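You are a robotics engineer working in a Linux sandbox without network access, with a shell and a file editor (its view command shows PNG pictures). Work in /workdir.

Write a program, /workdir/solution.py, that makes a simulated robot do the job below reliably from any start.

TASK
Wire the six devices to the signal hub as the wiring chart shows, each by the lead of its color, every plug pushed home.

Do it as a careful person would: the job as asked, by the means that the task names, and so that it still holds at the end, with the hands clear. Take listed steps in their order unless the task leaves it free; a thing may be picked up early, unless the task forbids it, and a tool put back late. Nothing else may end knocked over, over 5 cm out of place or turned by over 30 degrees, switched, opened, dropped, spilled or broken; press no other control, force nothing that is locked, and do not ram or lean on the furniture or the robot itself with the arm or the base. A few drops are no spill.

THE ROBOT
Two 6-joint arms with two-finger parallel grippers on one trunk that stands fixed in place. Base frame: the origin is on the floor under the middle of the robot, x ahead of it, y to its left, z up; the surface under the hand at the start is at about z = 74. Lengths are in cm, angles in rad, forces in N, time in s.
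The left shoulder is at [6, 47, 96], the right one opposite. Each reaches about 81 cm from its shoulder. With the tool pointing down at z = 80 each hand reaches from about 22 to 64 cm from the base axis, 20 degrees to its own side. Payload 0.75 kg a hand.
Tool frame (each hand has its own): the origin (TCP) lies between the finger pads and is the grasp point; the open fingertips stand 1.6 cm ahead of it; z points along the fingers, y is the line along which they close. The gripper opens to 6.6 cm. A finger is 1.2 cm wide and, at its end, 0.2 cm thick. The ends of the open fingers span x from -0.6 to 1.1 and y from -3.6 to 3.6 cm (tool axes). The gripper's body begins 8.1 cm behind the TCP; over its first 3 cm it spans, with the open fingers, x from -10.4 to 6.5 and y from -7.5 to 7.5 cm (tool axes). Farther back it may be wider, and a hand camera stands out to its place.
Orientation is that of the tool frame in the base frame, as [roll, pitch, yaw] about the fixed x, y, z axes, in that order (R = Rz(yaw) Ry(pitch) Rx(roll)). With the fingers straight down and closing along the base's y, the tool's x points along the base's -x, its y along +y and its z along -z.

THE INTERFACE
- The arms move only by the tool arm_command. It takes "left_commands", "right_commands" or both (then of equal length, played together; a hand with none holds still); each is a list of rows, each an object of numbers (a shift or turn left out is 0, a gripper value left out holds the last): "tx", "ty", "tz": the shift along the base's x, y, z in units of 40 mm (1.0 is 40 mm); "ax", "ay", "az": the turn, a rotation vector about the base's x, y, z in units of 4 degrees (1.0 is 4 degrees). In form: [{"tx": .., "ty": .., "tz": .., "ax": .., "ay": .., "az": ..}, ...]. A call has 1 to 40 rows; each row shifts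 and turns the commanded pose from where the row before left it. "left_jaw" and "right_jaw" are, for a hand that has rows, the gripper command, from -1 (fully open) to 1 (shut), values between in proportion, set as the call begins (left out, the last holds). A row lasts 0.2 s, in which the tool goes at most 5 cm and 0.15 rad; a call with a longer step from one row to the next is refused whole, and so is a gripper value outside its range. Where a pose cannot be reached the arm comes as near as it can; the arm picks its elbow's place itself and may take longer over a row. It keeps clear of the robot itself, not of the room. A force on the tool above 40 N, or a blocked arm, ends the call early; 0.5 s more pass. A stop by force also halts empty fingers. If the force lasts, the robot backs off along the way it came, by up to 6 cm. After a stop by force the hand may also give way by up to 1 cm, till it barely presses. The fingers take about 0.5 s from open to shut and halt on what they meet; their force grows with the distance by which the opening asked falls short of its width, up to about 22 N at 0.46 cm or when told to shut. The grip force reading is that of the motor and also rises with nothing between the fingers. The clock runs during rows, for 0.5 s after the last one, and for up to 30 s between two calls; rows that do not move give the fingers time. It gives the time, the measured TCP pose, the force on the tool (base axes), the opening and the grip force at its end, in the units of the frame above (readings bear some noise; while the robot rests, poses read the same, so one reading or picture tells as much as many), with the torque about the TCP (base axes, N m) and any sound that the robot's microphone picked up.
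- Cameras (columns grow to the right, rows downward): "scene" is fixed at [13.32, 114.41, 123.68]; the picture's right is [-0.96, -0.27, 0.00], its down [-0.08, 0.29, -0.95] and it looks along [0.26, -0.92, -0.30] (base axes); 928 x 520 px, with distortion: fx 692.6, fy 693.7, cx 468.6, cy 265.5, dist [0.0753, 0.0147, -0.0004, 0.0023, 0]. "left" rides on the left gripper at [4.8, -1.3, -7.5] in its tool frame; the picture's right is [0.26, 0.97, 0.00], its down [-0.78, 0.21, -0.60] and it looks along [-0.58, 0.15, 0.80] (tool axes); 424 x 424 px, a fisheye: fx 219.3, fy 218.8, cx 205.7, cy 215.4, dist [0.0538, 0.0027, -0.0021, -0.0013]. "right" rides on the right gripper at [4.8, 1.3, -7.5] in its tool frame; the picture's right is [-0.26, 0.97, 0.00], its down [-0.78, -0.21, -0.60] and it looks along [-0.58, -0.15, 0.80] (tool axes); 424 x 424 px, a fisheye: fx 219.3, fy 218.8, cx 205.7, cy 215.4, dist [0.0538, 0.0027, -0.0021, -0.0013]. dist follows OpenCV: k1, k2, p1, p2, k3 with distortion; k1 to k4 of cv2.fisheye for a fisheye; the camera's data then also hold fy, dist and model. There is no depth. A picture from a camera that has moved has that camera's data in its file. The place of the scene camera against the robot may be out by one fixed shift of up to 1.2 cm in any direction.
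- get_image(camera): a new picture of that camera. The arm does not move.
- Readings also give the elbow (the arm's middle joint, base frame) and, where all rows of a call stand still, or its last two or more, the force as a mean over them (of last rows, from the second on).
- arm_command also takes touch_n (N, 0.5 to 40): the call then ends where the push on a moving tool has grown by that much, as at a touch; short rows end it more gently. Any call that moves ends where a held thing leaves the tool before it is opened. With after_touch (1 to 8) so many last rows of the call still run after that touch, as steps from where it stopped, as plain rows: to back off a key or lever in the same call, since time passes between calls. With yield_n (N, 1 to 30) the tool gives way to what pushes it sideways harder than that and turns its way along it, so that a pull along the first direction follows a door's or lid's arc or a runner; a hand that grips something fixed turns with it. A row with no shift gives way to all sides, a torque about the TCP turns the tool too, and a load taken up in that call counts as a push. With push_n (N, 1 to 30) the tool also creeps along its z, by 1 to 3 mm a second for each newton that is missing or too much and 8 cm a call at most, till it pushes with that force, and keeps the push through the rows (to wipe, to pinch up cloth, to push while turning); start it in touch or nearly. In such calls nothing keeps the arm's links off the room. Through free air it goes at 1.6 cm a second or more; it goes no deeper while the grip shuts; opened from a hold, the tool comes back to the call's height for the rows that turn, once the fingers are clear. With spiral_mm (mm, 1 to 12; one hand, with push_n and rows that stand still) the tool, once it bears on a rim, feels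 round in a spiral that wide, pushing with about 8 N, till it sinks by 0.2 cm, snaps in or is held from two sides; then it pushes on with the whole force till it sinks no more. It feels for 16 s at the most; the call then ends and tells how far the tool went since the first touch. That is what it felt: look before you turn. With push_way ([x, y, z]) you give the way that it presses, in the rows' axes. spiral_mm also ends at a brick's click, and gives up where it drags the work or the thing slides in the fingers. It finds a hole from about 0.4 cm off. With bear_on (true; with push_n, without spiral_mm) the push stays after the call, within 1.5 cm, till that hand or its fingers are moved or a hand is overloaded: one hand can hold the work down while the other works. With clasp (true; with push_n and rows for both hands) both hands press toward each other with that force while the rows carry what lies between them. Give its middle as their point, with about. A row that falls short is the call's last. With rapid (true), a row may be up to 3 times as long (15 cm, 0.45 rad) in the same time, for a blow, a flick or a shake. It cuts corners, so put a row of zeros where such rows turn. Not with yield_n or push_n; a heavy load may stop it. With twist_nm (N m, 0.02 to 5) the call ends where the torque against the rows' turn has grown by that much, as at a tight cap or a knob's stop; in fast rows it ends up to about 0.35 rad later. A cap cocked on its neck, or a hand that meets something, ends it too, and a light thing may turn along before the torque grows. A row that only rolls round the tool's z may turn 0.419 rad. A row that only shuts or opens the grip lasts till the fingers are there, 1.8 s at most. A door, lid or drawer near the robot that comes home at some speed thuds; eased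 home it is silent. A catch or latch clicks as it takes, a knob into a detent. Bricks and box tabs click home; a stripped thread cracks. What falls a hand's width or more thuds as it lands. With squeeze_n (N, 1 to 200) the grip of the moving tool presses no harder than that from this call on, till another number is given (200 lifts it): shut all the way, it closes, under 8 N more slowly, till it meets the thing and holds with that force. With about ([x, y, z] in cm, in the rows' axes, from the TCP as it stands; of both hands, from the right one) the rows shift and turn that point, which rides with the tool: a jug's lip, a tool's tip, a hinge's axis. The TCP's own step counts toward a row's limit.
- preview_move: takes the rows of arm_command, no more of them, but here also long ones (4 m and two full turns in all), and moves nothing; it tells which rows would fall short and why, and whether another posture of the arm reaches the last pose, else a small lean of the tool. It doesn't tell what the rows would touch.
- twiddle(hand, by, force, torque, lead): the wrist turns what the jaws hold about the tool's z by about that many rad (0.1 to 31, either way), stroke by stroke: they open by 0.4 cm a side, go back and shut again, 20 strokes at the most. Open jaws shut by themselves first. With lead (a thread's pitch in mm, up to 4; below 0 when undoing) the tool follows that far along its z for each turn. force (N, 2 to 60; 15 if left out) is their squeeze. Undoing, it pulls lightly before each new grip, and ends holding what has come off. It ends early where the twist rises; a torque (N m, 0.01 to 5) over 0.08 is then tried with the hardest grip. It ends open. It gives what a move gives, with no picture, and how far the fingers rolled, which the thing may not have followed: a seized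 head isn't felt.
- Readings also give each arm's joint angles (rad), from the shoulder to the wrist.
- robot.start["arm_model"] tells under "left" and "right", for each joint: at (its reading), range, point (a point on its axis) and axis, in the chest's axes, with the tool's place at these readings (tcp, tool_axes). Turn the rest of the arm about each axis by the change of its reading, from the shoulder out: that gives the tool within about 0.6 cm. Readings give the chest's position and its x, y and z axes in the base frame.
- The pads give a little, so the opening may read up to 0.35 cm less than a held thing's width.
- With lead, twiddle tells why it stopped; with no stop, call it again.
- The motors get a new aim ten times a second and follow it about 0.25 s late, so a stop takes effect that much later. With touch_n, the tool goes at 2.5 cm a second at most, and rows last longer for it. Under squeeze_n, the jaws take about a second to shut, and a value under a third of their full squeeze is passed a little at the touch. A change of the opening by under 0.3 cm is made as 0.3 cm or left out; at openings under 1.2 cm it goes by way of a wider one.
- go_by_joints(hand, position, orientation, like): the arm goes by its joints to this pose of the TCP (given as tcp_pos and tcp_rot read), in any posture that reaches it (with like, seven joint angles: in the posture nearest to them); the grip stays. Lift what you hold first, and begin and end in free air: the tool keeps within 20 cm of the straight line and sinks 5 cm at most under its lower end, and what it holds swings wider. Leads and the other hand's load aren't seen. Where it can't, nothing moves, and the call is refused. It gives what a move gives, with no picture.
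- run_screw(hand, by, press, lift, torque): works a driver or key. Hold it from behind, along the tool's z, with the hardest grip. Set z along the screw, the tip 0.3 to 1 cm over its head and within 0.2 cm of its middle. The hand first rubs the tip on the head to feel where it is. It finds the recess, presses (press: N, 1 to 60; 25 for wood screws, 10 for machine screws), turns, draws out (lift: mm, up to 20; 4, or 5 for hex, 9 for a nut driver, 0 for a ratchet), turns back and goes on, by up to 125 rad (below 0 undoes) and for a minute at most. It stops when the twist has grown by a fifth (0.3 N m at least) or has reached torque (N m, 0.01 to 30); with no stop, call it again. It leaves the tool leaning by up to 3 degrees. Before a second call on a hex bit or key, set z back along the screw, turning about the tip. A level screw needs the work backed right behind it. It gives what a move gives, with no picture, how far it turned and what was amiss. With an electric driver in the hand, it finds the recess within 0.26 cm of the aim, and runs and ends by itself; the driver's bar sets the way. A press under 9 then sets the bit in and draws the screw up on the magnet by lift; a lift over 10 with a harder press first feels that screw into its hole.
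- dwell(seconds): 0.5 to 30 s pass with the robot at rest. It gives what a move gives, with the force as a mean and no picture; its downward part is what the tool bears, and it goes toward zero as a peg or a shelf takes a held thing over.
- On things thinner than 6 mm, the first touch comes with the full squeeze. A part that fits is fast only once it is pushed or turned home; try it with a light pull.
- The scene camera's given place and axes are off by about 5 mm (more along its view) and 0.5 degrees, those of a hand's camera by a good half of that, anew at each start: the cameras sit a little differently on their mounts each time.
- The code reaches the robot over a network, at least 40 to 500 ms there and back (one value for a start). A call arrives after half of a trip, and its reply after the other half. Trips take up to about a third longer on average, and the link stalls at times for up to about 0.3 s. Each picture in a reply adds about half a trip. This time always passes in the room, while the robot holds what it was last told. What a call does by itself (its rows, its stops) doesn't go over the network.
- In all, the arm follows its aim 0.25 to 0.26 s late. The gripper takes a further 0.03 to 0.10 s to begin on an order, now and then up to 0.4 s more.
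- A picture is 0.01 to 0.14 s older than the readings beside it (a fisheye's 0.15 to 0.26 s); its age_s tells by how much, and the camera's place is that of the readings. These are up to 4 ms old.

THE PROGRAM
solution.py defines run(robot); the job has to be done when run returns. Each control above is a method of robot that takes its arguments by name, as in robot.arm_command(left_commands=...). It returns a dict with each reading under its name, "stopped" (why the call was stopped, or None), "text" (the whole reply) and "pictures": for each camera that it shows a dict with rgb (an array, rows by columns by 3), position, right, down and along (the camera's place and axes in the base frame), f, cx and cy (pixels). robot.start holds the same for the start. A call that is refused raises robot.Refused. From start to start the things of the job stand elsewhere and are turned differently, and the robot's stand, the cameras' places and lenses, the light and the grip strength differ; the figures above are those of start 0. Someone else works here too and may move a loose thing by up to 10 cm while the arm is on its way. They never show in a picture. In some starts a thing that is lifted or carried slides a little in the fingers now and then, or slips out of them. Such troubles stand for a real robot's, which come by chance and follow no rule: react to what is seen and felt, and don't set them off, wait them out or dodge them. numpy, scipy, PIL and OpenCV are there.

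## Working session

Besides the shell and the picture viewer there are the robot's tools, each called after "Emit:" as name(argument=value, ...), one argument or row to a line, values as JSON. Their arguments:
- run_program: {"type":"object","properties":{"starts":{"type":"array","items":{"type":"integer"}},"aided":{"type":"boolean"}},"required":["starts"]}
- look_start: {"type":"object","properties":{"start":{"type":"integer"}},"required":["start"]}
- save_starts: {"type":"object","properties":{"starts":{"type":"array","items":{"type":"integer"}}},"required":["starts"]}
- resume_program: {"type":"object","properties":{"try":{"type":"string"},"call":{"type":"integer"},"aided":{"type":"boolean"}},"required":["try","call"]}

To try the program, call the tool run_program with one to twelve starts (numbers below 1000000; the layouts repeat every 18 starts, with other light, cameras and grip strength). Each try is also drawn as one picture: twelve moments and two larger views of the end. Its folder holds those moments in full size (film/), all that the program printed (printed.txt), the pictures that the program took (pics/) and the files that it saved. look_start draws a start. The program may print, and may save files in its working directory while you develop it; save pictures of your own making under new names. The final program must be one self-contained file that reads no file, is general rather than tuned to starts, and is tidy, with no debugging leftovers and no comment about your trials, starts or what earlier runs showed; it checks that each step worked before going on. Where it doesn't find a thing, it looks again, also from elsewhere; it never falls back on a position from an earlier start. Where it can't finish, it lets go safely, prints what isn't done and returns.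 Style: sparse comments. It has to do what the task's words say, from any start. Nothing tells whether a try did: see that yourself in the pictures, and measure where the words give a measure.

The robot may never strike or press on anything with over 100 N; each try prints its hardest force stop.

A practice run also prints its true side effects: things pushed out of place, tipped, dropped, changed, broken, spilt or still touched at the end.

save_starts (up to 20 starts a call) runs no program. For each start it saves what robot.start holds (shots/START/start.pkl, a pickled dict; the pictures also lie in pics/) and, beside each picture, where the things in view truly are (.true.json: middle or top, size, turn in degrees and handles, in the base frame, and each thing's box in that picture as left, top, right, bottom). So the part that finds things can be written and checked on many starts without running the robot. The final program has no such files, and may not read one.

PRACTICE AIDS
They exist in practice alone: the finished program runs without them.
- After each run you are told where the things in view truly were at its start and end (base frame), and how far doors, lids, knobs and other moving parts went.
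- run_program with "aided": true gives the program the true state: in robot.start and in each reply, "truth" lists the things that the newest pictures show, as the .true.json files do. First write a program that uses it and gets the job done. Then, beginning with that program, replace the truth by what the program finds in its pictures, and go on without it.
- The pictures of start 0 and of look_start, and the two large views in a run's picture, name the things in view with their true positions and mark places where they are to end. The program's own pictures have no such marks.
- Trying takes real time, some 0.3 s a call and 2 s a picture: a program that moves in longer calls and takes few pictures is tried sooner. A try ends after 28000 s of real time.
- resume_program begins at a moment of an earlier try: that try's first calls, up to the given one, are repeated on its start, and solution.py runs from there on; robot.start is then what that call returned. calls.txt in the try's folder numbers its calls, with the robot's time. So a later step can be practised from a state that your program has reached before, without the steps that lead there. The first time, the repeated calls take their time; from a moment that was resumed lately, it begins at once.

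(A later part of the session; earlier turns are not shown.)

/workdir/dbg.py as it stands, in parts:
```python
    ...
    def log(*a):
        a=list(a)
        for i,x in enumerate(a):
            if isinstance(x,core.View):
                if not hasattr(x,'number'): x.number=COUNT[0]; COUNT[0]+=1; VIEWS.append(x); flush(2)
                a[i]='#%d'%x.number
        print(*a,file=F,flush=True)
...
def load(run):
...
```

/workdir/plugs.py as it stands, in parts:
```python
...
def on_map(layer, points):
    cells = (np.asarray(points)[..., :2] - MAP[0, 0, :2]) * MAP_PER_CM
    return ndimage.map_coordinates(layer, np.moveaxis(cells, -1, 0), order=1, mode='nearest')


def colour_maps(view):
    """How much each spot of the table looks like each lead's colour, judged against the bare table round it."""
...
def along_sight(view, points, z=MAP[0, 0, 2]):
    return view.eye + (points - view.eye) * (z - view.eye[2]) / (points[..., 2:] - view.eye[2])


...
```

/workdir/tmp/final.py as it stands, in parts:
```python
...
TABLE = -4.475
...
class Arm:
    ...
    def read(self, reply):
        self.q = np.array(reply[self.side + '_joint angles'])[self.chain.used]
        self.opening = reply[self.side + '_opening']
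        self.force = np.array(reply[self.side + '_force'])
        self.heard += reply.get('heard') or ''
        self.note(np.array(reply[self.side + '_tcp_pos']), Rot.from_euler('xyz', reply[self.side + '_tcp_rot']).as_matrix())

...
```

View /workdir/runs/027_start48/film.png

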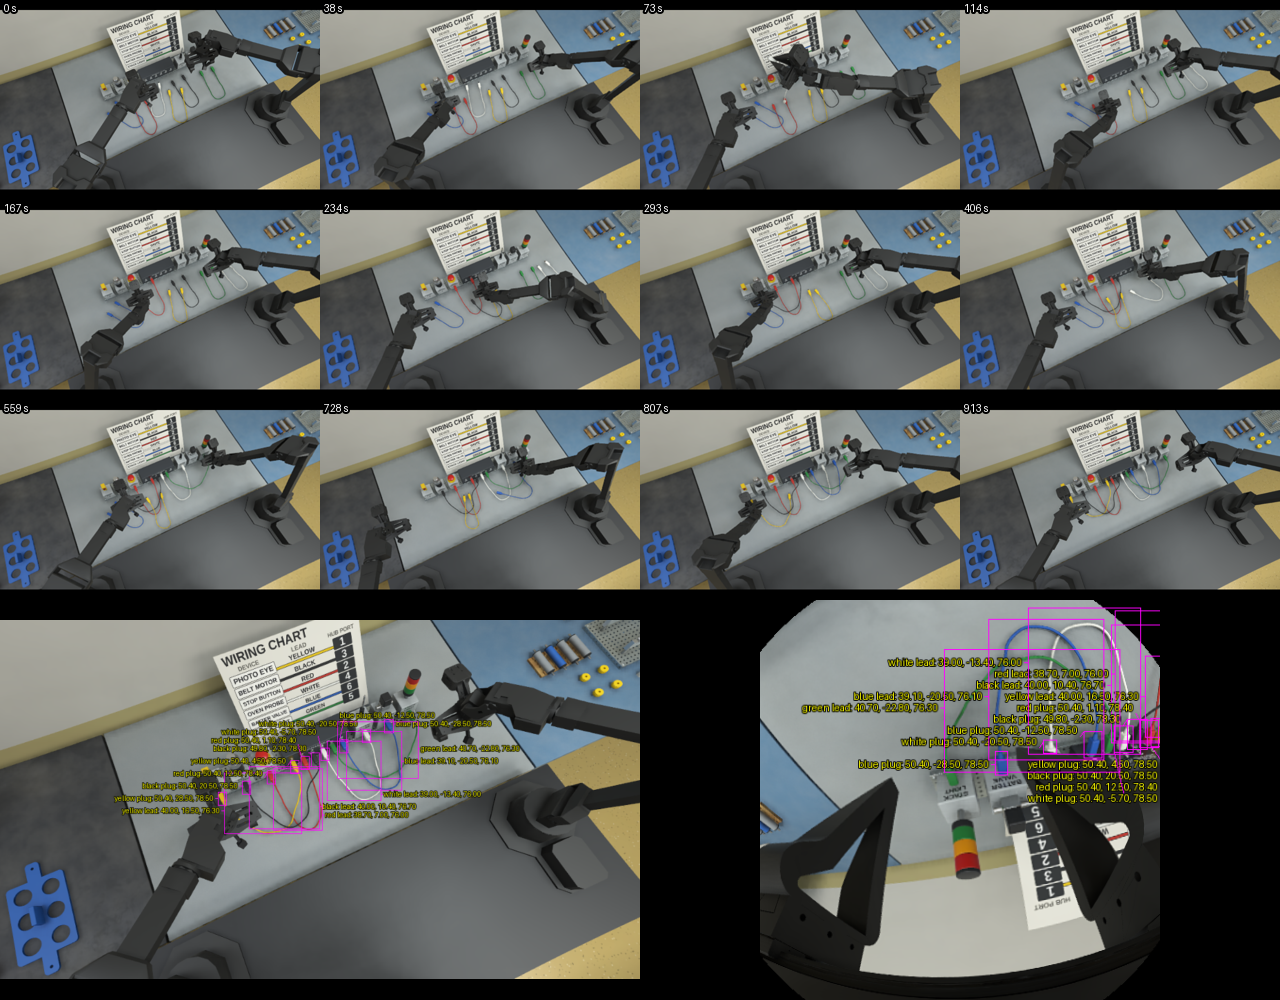

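```bash
cd /workdir; ls runs/027_start48 runs/027_start48/film; ls runs/027_start48/pics | tail -5; tail -70 runs/027_start48/calls.txt | cut -c1-220
```

```text
runs/027_start48:
calls.txt
film
film.png
pics
printed.txt
solution.py

runs/027_start48/film:
00_0s.png
01_38s.png
02_73s.png
03_114s.png
04_167s.png
05_234s.png
06_293s.png
07_406s.png
08_559s.png
09_728s.png
10_807s.png
11_913s.png
642_right.png
644_right.json
644_right.png
646_right.json
646_right.png
526 820.5 s arm_command
527 823.7 s arm_command
528 823.9 s get_image
529 824.1 s get_image
530 827.1 s arm_command
531 827.2 s get_image
532 829.1 s arm_command
533 829.3 s get_image
534 831.1 s arm_command
535 832.6 s arm_command
536 834.4 s arm_command
537 834.6 s get_image
538 836.8 s arm_command
539 836.9 s get_image
540 838.5 s arm_command
541 838.6 s get_image
542 840.0 s arm_command
543 840.2 s get_image
544 841.3 s arm_command
545 842.4 s arm_command
546 843.4 s arm_command
547 851.8 s arm_command
548 852.9 s arm_command
549 853.9 s arm_command
550 855.0 s arm_command
551 856.0 s arm_command
552 857.3 s arm_command
553 858.9 s arm_command
554 860.4 s arm_command
555 863.1 s arm_command
556 863.2 s get_image
557 865.0 s arm_command
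558 865.2 s get_image
559 867.1 s arm_command
560 867.3 s get_image
561 869.3 s arm_command
562 869.4 s get_image
563 871.2 s arm_command
564 871.4 s get_image
565 873.6 s arm_command
566 875.3 s arm_command
567 875.4 s get_image
568 877.8 s arm_command
569 879.5 s arm_command
570 879.6 s get_image
571 881.4 s arm_command
572 882.8 s arm_command
573 883.9 s arm_command
574 884.9 s arm_command
575 886.0 s arm_command
576 887.0 s arm_command
577 888.3 s arm_command
578 890.0 s arm_command
579 892.0 s arm_command
580 892.2 s get_image
581 894.2 s arm_command
582 894.4 s get_image
583 896.0 s arm_command
584 899.2 s arm_command
585 900.5 s arm_command
586 902.4 s arm_command
587 902.5 s get_image
588 904.5 s arm_command
589 904.6 s get_image
590 906.2 s arm_command
591 906.4 s get_image
592 908.0 s arm_command
593 908.1 s get_image
594 910.0 s arm_command
595 912.8 s arm_command
```

```bash
cd /workdir && ls runs/027_start48/pics/*.png | wc -l; ls runs/027_start48/pics/*.png | tail -22; cat runs/027_start48/printed.txt; cat dbg.py
```

```text
160
runs/027_start48/pics/567_left.png
runs/027_start48/pics/579_left.png
runs/027_start48/pics/580_right.png
runs/027_start48/pics/582_left.png
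runs/027_start48/pics/584_left.png
runs/027_start48/pics/588_left.png
runs/027_start48/pics/590_left.png
runs/027_start48/pics/592_left.png
runs/027_start48/pics/594_left.png
runs/027_start48/pics/608_left.png
runs/027_start48/pics/610_left.png
runs/027_start48/pics/612_left.png
runs/027_start48/pics/614_left.png
runs/027_start48/pics/616_left.png
runs/027_start48/pics/619_left.png
runs/027_start48/pics/622_left.png
runs/027_start48/pics/632_right.png
runs/027_start48/pics/634_right.png
runs/027_start48/pics/640_right.png
runs/027_start48/pics/642_right.png
runs/027_start48/pics/644_right.png
runs/027_start48/pics/646_right.png
import sys,os,pickle,numpy as np,skills,core
np.set_printoptions(precision=2,suppress=True,linewidth=200,legacy='1.25')
VIEWS=[]; COUNT=[0]; OUT=[]
def flush(keep):
    if not OUT: OUT.append(open('views.pkl','wb'))
    while len(VIEWS)>keep:
        v=VIEWS.pop(0)
        d={k:x for k,x in v.__dict__.items() if k not in ('gray','fingers','maps','seen')}; d['rgb']=v.rgb.astype(np.uint8); pickle.dump(d,OUT[0]); OUT[0].flush()
def start(robot,*mods):
    F=open('log.txt','w')
    def log(*a):
        a=list(a)
        for i,x in enumerate(a):
            if isinstance(x,core.View):
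                if not hasattr(x,'number'): x.number=COUNT[0]; COUNT[0]+=1; VIEWS.append(x); flush(2)
                a[i]='#%d'%x.number
        print(*a,file=F,flush=True)
    for m in (skills,)+mods: m.log=log
    try: S=int(os.getcwd().split('start')[-1].split('_')[0])
    except ValueError: S=-1
    return log,S
def finish(): flush(0)
class Lazy(list):
    def __getitem__(self,i):
        if isinstance(i,slice): return [self[j] for j in range(*i.indices(len(self)))]
        v=core.View.__new__(core.View); v.__dict__.update(list.__getitem__(self,i)); v.rgb=v.rgb.astype(np.float32); v.gray=v.rgb.mean(2); v.mask_fingers(); return v
    def __iter__(self): return (self[i] for i in range(len(self)))
def load(run):
    D=[]; f=open(f'/workdir/runs/{run}/views.pkl','rb')
    while True:
        try: d=pickle.load(f)
        except Exception: break
        D+=d if isinstance(d,list) else [d]
    for d in D: d.pop('maps',0)
    return Lazy(D)
```

```bash
cd /workdir && python3 - <<'P'
import cv2,numpy as np
ims=[]
for n in ('616_left','619_left','622_left','632_right','634_right','640_right'):
    im=cv2.imread(f'runs/027_start48/pics/{n}.png')
    im=cv2.resize(im[60:300,90:330],None,fx=2,fy=2,interpolation=cv2.INTER_CUBIC)
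    im=(255*(im/255.)**0.7).astype(np.uint8)
    cv2.putText(im,n,(5,20),0,0.6,(0,255,255),1); ims.append(im)
cv2.imwrite('tmp/m.png',np.vstack([np.hstack(ims[:3]),np.hstack(ims[3:])]))
P
```

```text
(no output)
```

View /workdir/tmp/m.png

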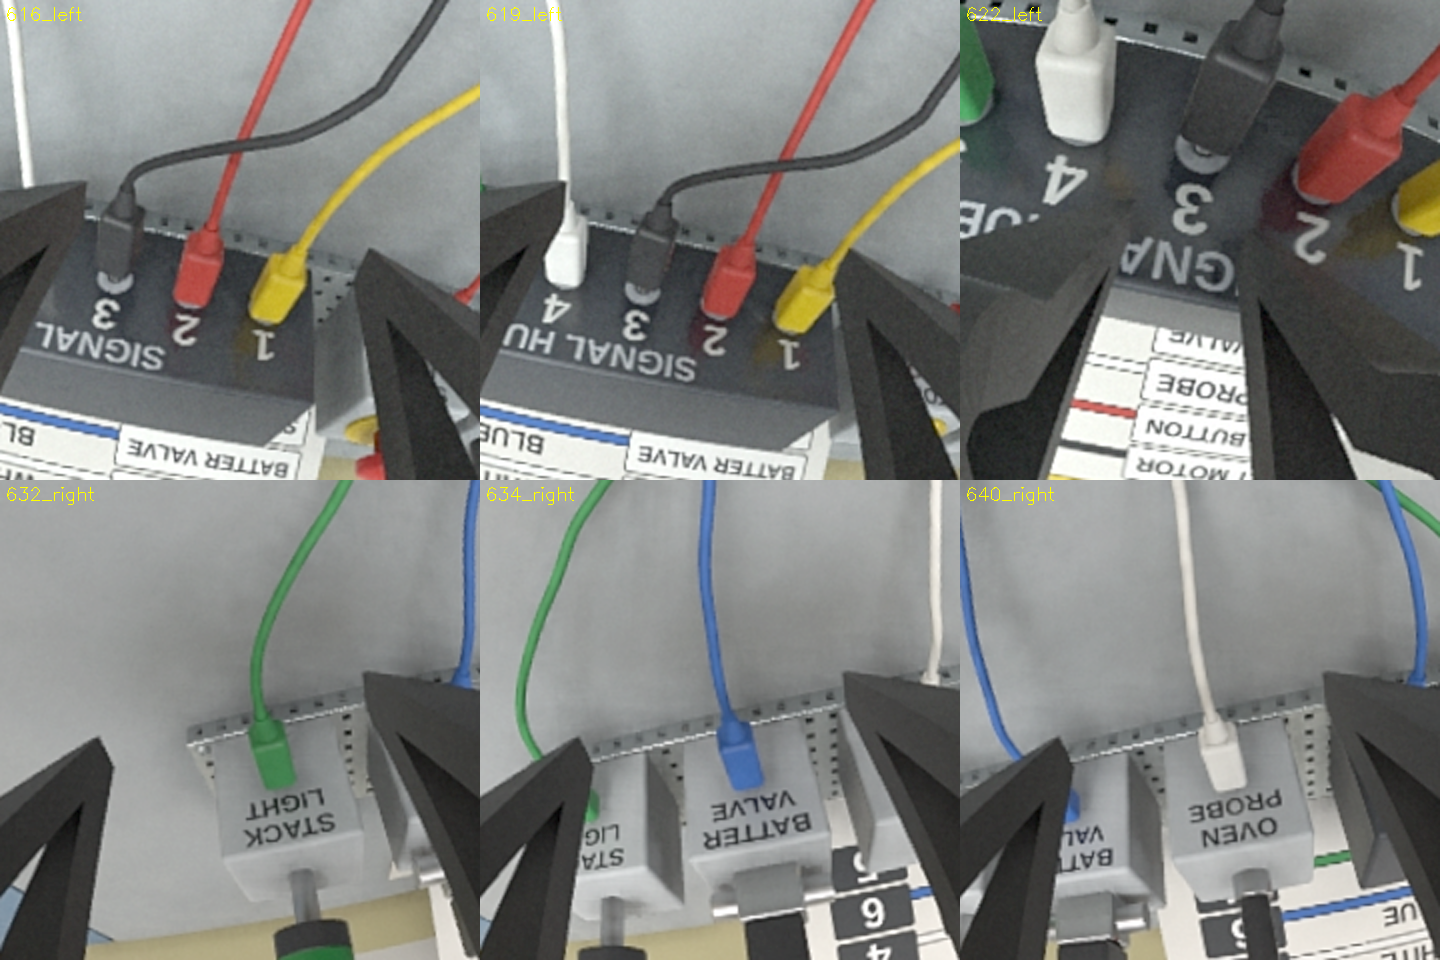

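```bash
cd /workdir && cat > sheet.py <<'P'
import cv2,numpy as np,glob,sys
run,a,b=sys.argv[1],int(sys.argv[2]),int(sys.argv[3]); n=int(sys.argv[4]) if len(sys.argv)>4 else 6; size=1500//n
F=[f for f in sorted(glob.glob(f'runs/{run}/pics/*.png'),key=lambda f:int(f.split('/')[-1].split('_')[0])) if a<=int(f.split('/')[-1].split('_')[0])<=b and 'scene' not in f]
if len(sys.argv)>5: F=F[::int(sys.argv[5])]
ims=[]
for f in F:
    im=cv2.resize(cv2.imread(f)[10:330,50:370],(size,size),interpolation=cv2.INTER_AREA); im=(255*(im/255.)**0.75).astype(np.uint8)
    cv2.putText(im,f.split('/')[-1][:-4],(3,size-6),0,0.5,(0,255,255),1); ims.append(im)
while len(ims)%n: ims.append(ims[0]*0)
cv2.imwrite('tmp/m.png',np.vstack([np.hstack(ims[i:i+n]) for i in range(0,len(ims),n)])); print(len(F))
P
python3 sheet.py 027_start48 170 330 7
```

```text
35
```

View /workdir/tmp/m.png

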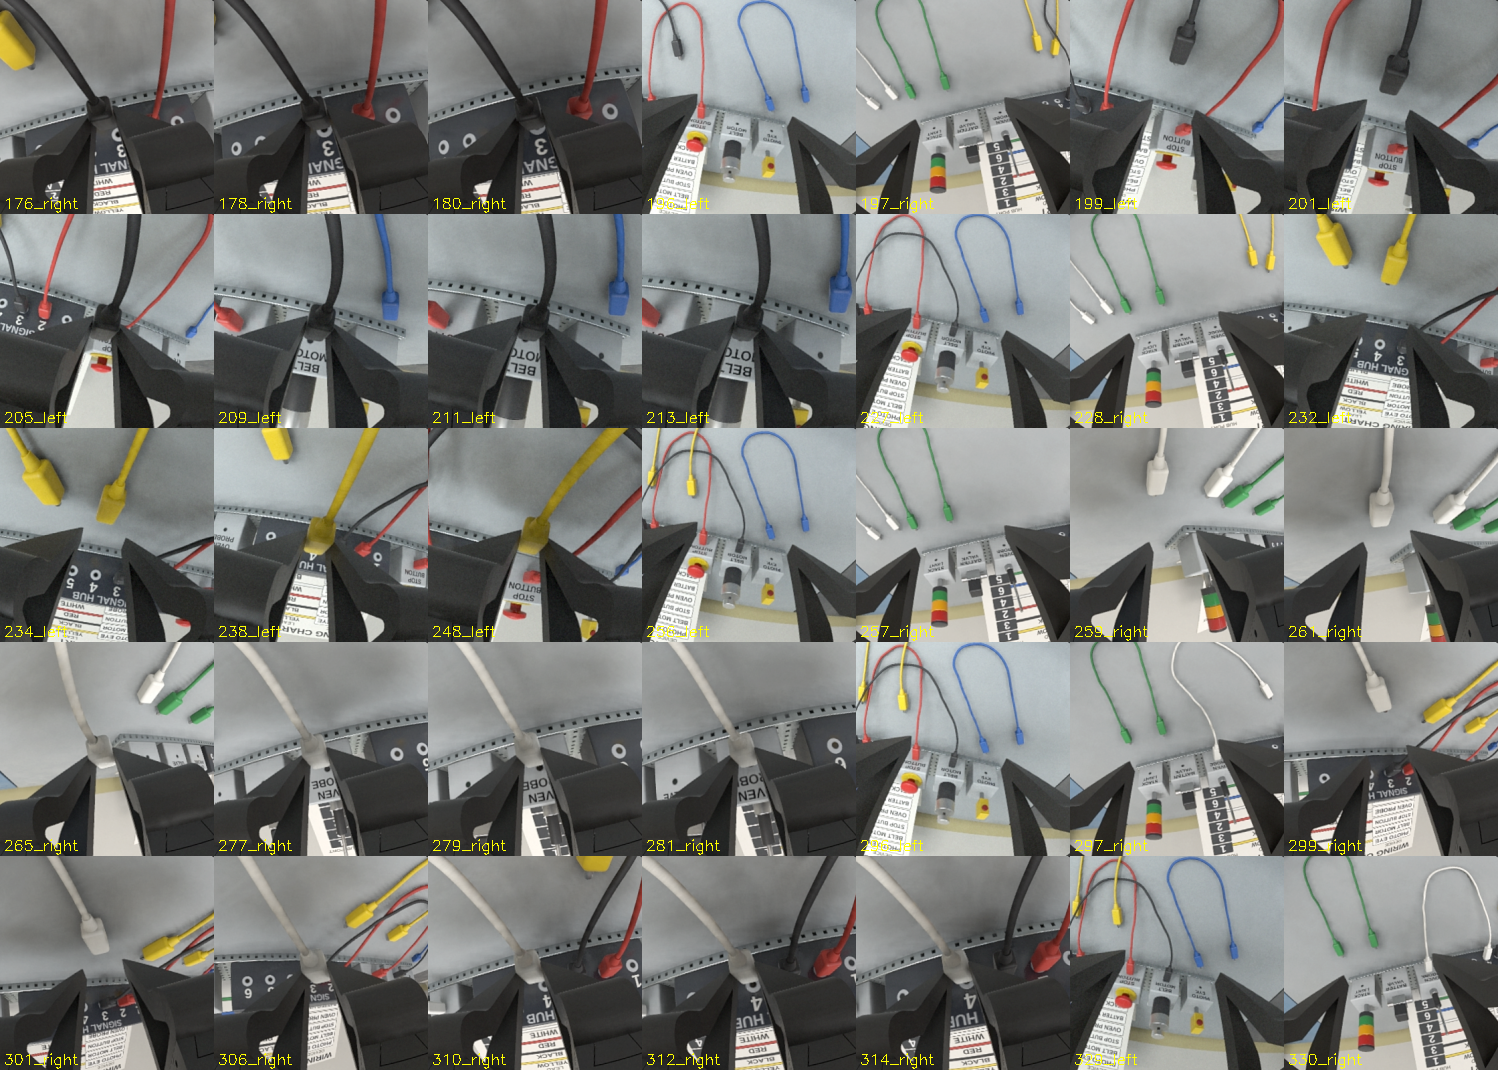

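```bash
cd /workdir && python3 sheet.py 027_start48 440 615 7
```

```text
44
```

View /workdir/tmp/m.png

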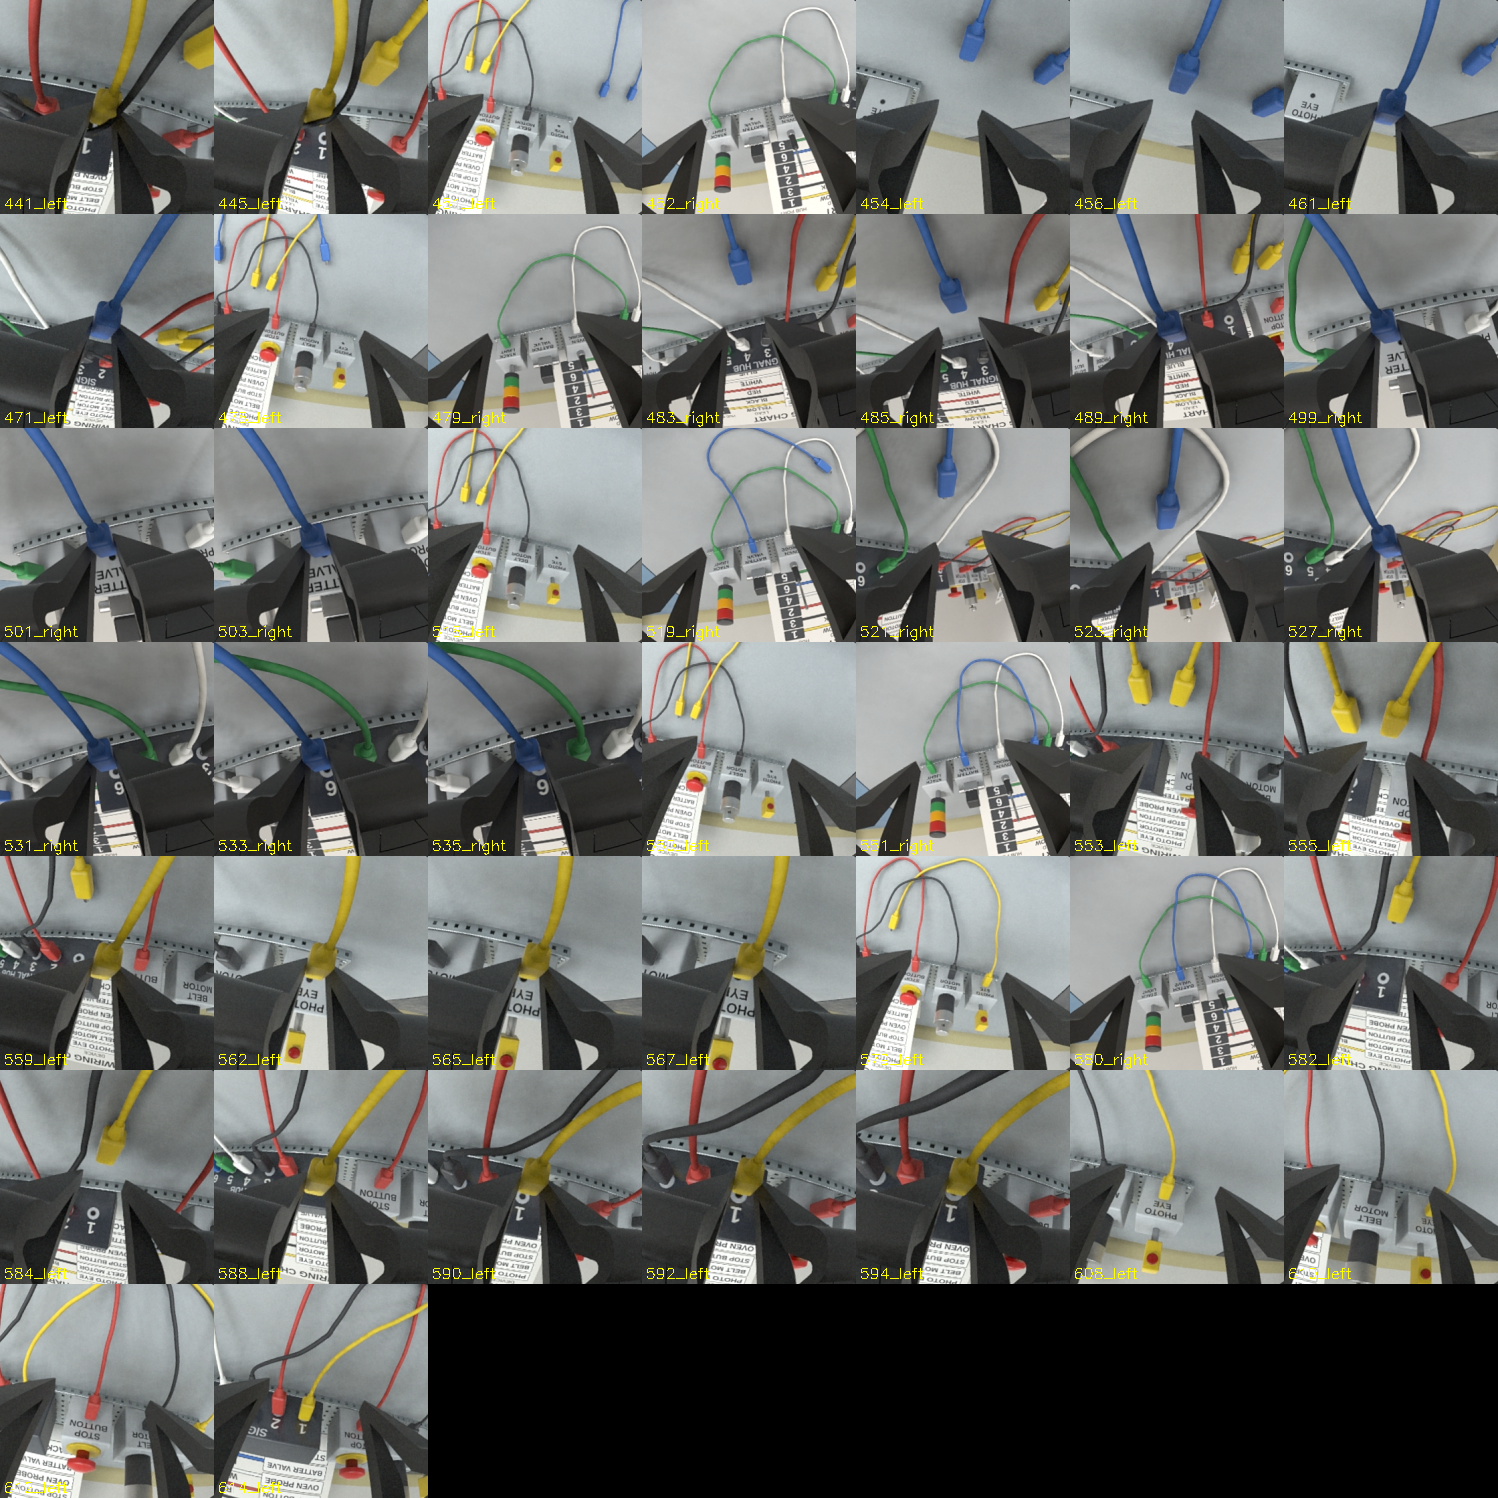

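```bash
cd /workdir && python3 sheet.py 027_start48 425 452 4; cp tmp/m.png tmp/m1.png; ls runs/027_start49/pics/*.png | wc -l;  ls runs/027_start49/pics/*.png | tail -1; python3 sheet.py 027_start49 560 900 8
```

```text
10
209
runs/027_start49/pics/865_right.png
81
```

View /workdir/tmp/m1.png

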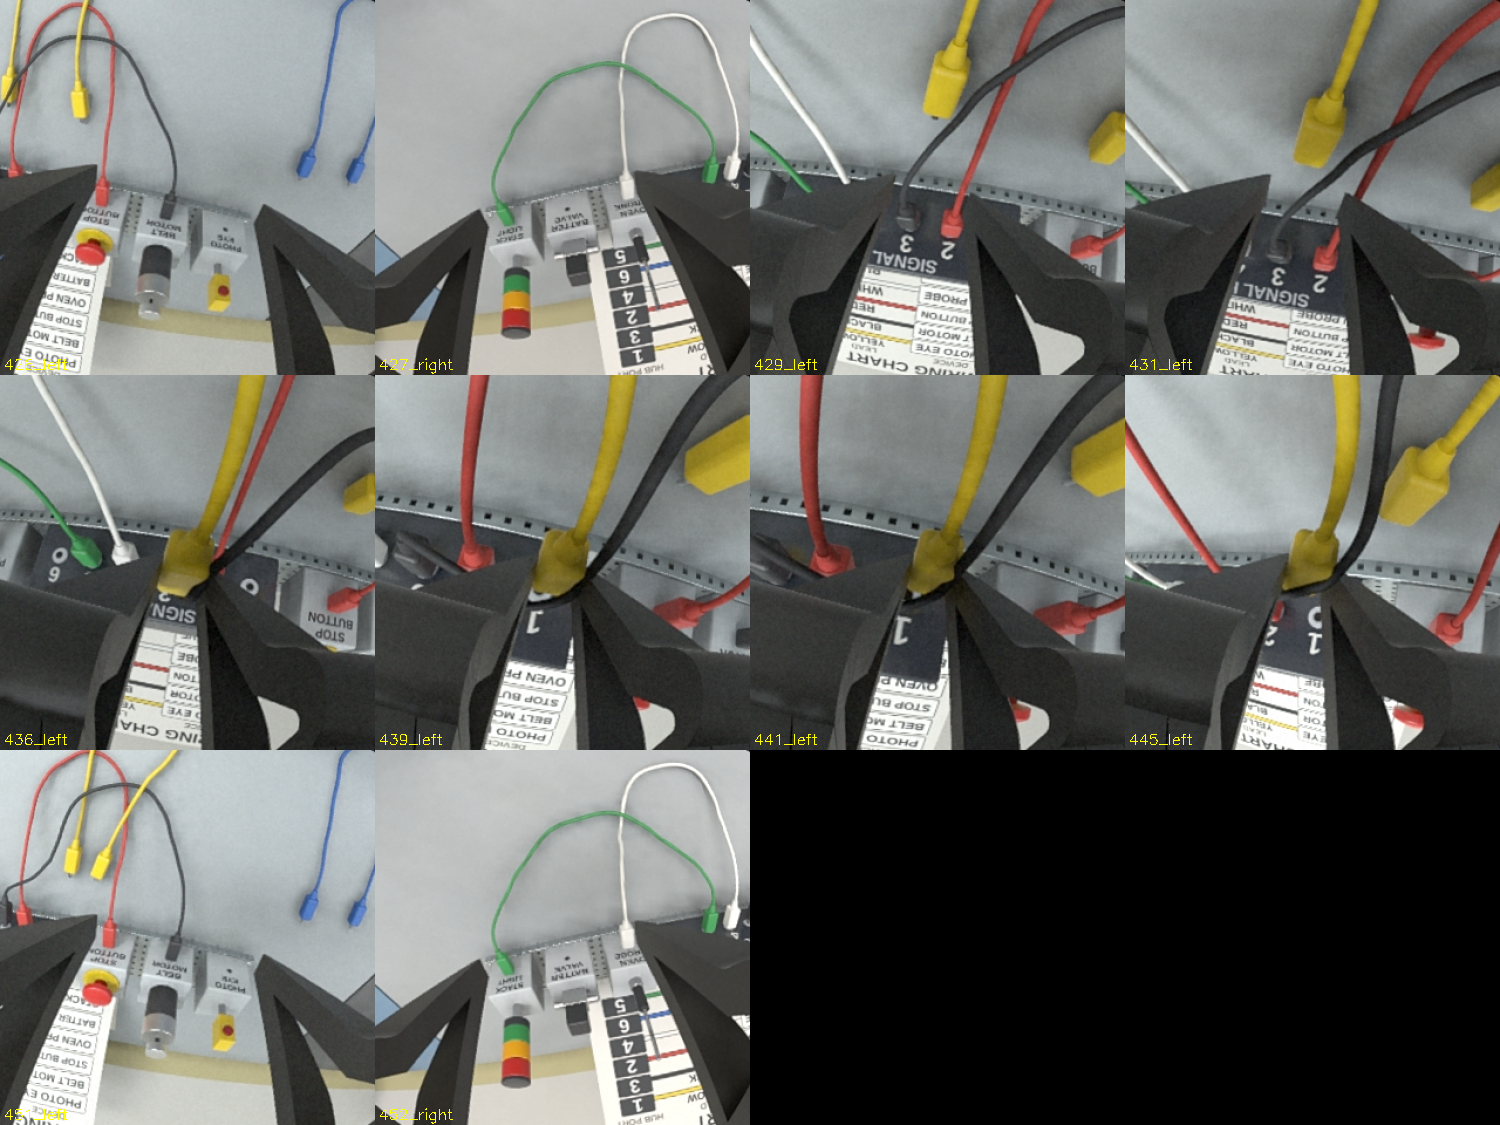

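View /workdir/tmp/m.png

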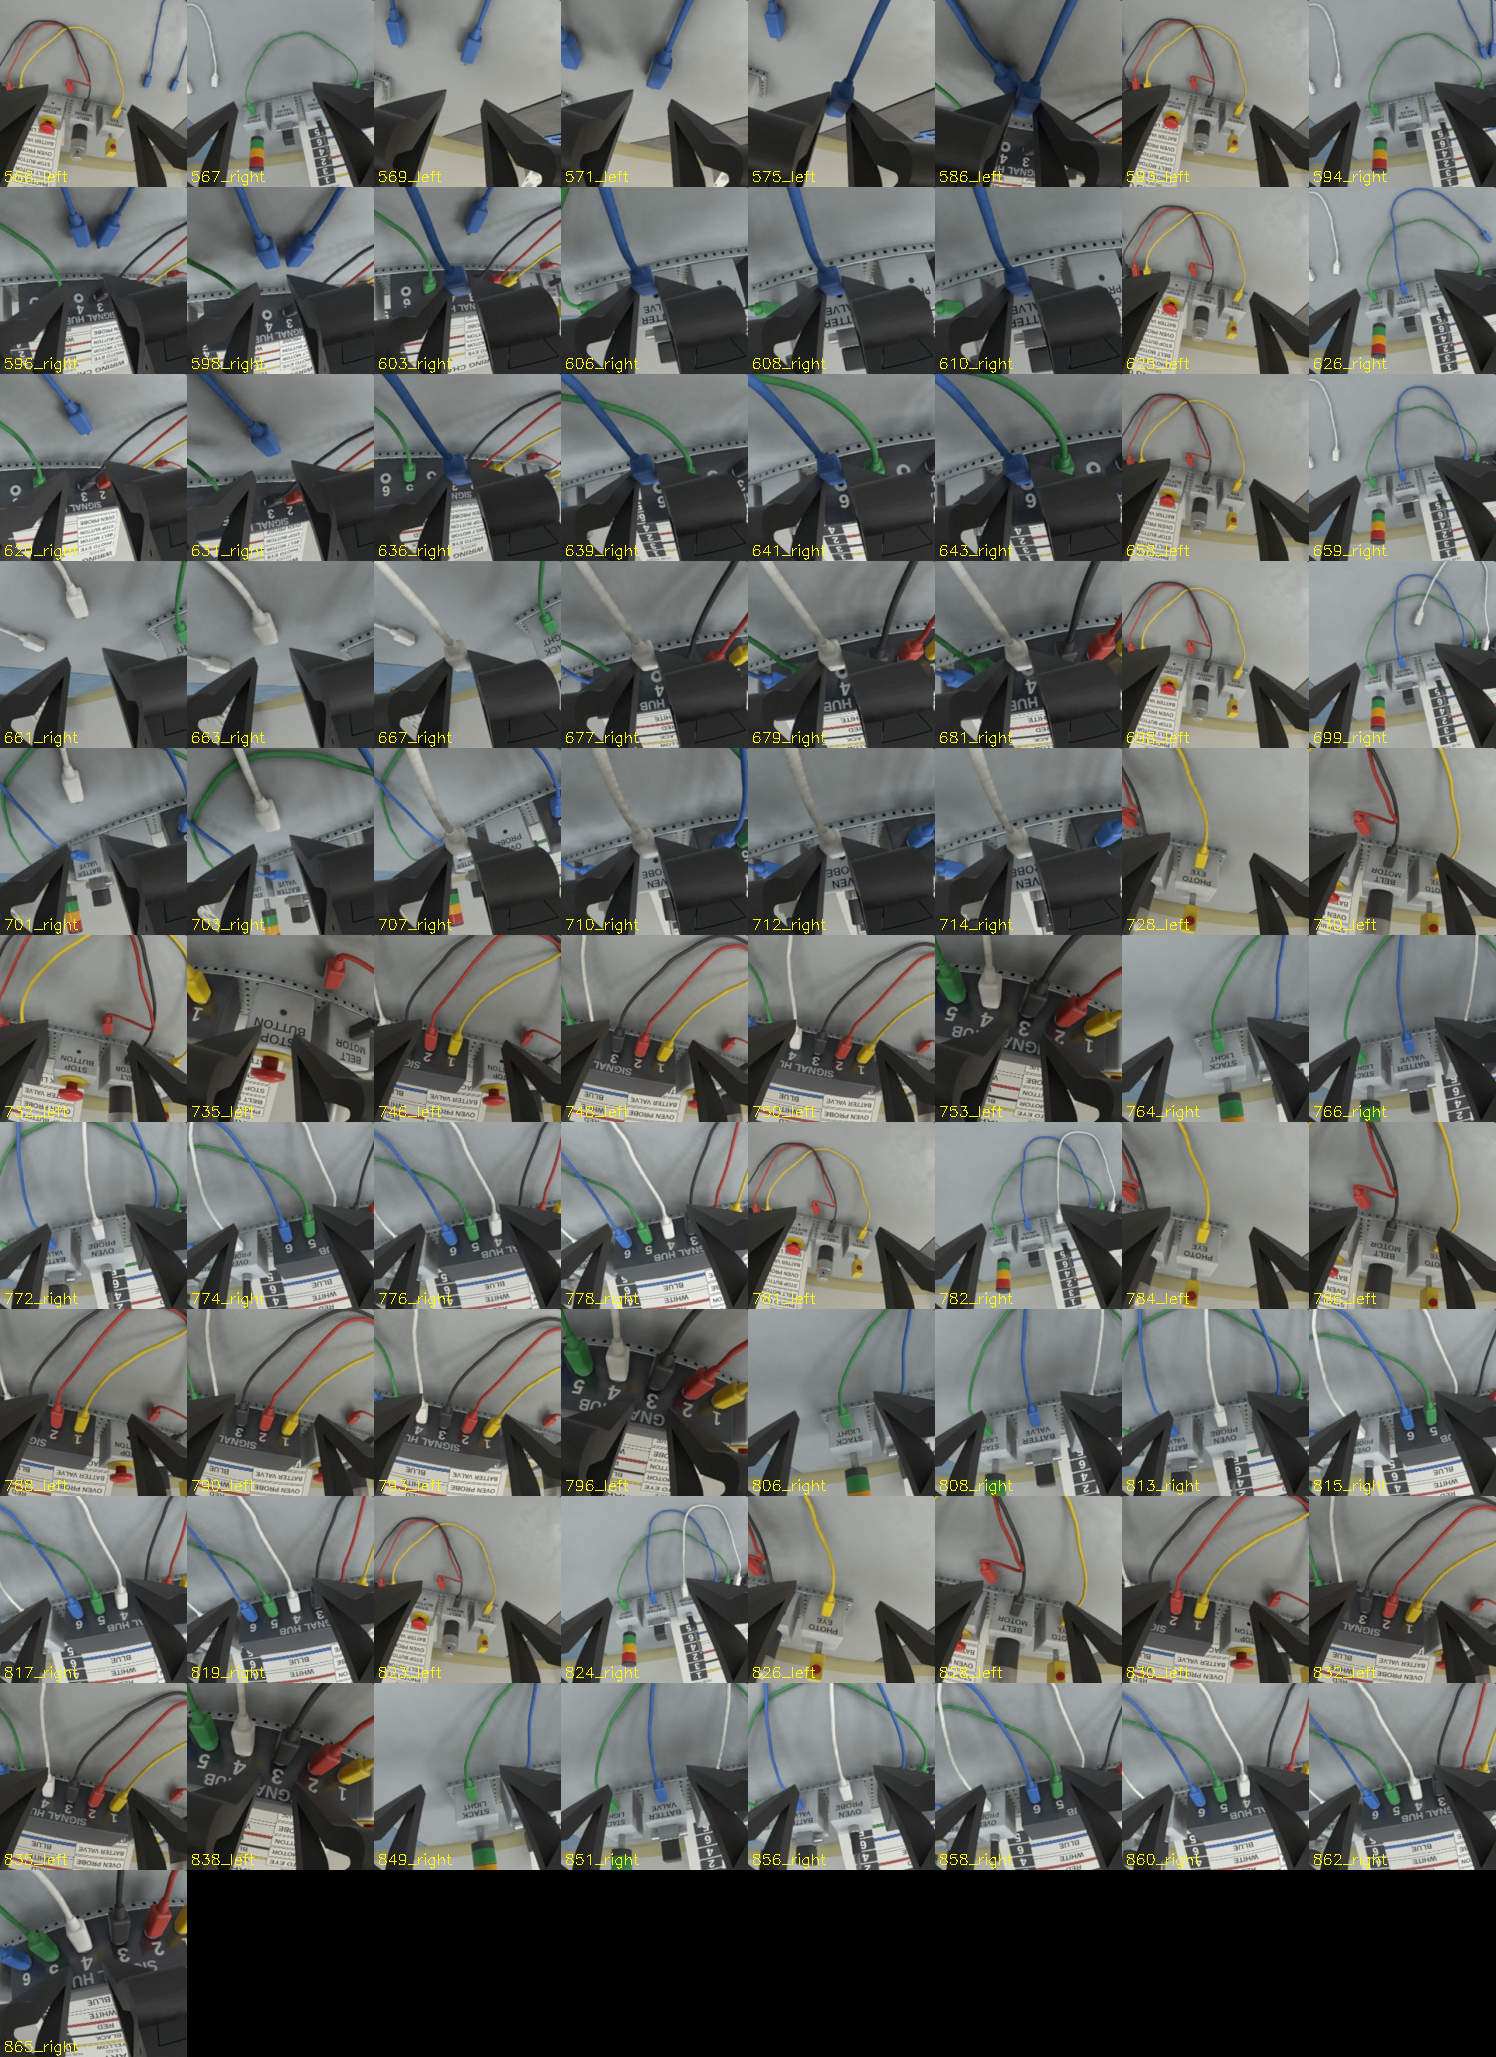

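```bash
cd /workdir && python3 sheet.py 027_start49 230 565 9
```

```text
68
```

View /workdir/tmp/m.png

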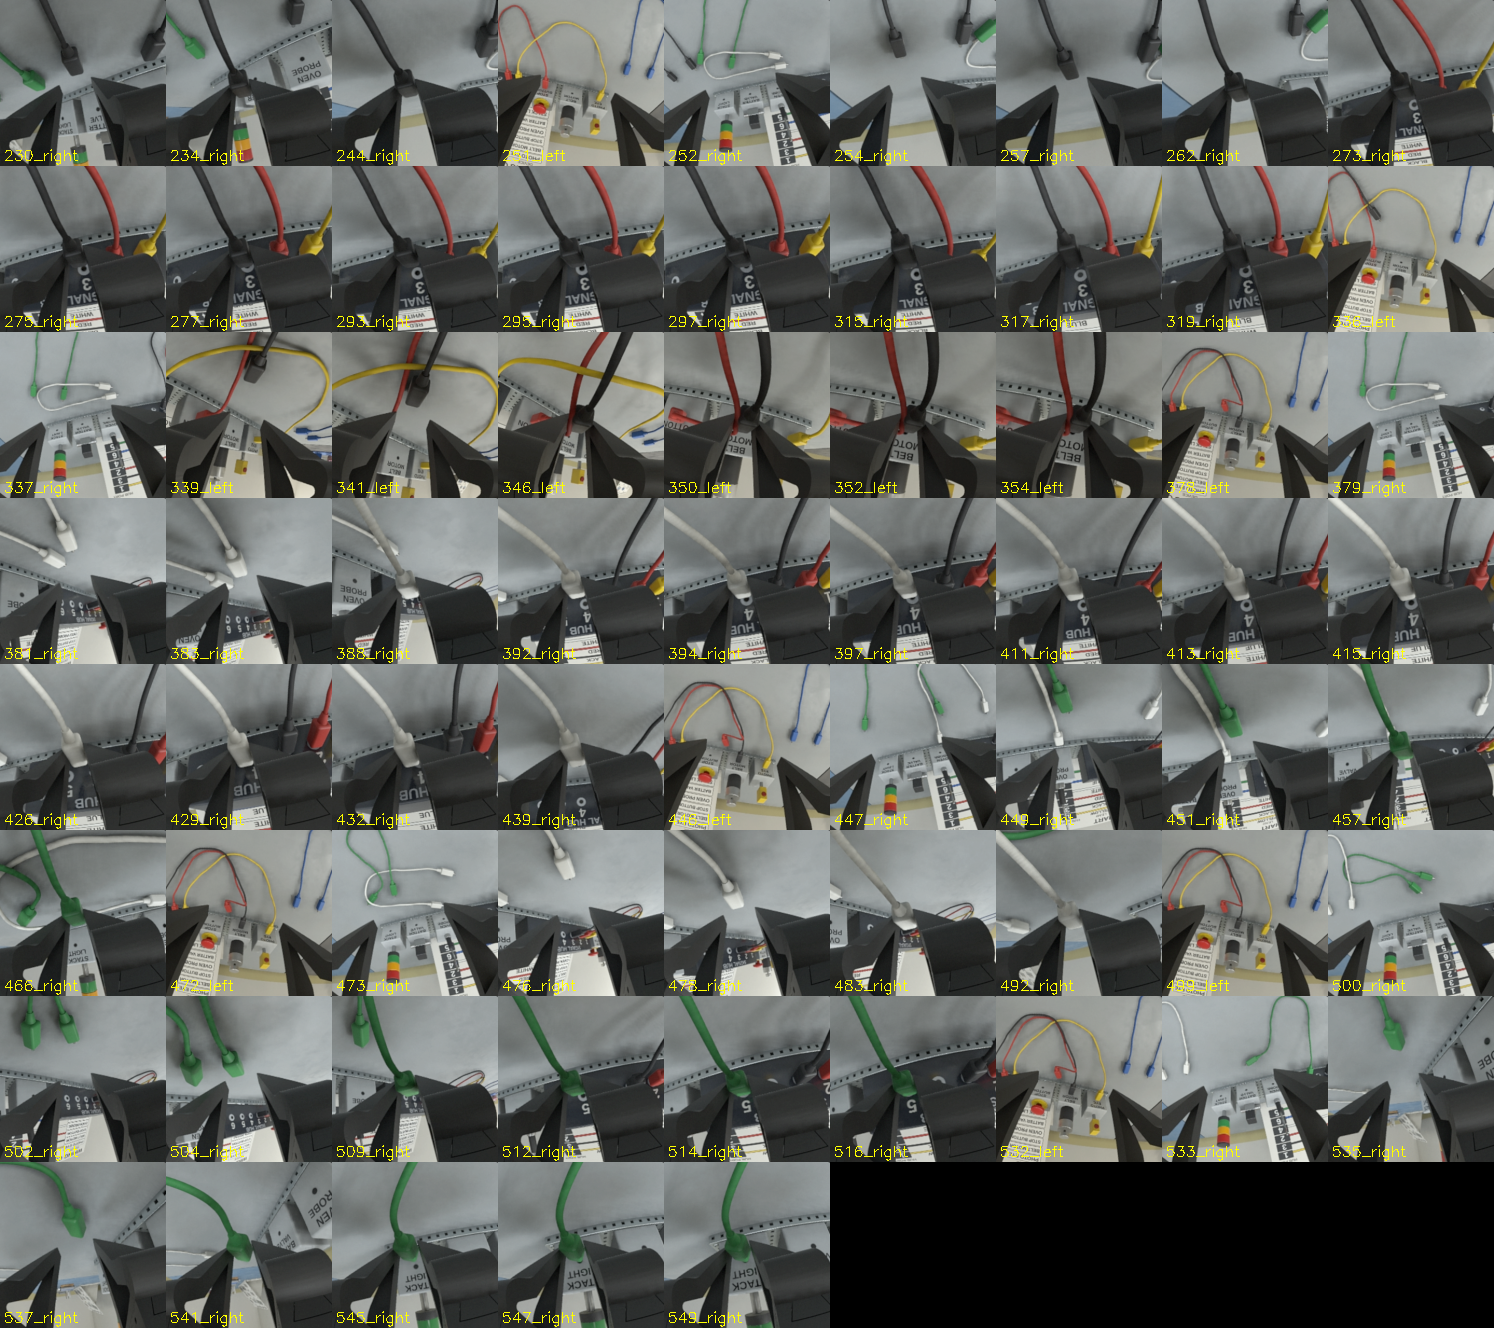

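```bash
cd /workdir && cat > t15.py <<'P'
import dbg,re,sys
from job import *
# stereo between the two survey views: height of seated cords against x
res={}
for run in ('025_start20','025_start25','025_start27','026_start21','026_start29','026_start30','026_start33'):
    V=dbg.load(run); L=open(f'runs/{run}/log.txt').read().split('\n')
    idx=[i for i,l in enumerate(L) if l.startswith('SURVEY')]
    for i in idx[-3:]:
        ns=[int(l.split('#')[1]) for l in L[i-4:i] if '#' in l][-2:]
        if len(ns)<2: continue
        a,b=V[ns[0]],V[ns[1]]
        ma,mb=colour_maps(a)[0],colour_maps(b)[0]
        for c in ('red','green','blue','yellow'):
            if c[:3] in L[i]: continue
            for x in range(-5,-19,-1):
                ys=np.arange(-12,12,0.1); zs=np.arange(TABLE,1,0.1)
                P=np.stack(np.broadcast_arrays(float(x),ys[None],zs[:,None]),-1)
                s=(on_map(ma[c],along_sight(a,P))*on_map(mb[c],along_sight(b,P)))
                s=cv2.GaussianBlur(s,(0,0),1.5)
                if s.max()>0.4: res.setdefault(x,[]).append(zs[np.unravel_index(s.argmax(),s.shape)[0]]-TABLE)
for x in sorted(res,reverse=True): print(x,len(res[x]),np.percentile(res[x],[10,50,90]).round(1))
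P
python3 t15.py
```

```text
-5 48 [4.4 4.4 4.5]
-6 41 [4.2 4.3 4.4]
-7 38 [3.8 4.  4.1]
-8 31 [3.3 3.6 3.8]
-9 22 [3.  3.3 3.5]
-10 18 [2.5 2.9 3. ]
-11 17 [2.2 2.5 2.7]
-12 15 [1.7 2.2 2.4]
-13 14 [1.4 1.8 2.1]
-14 9 [1.3 1.7 1.7]
-15 3 [1.1 1.3 1.5]
```

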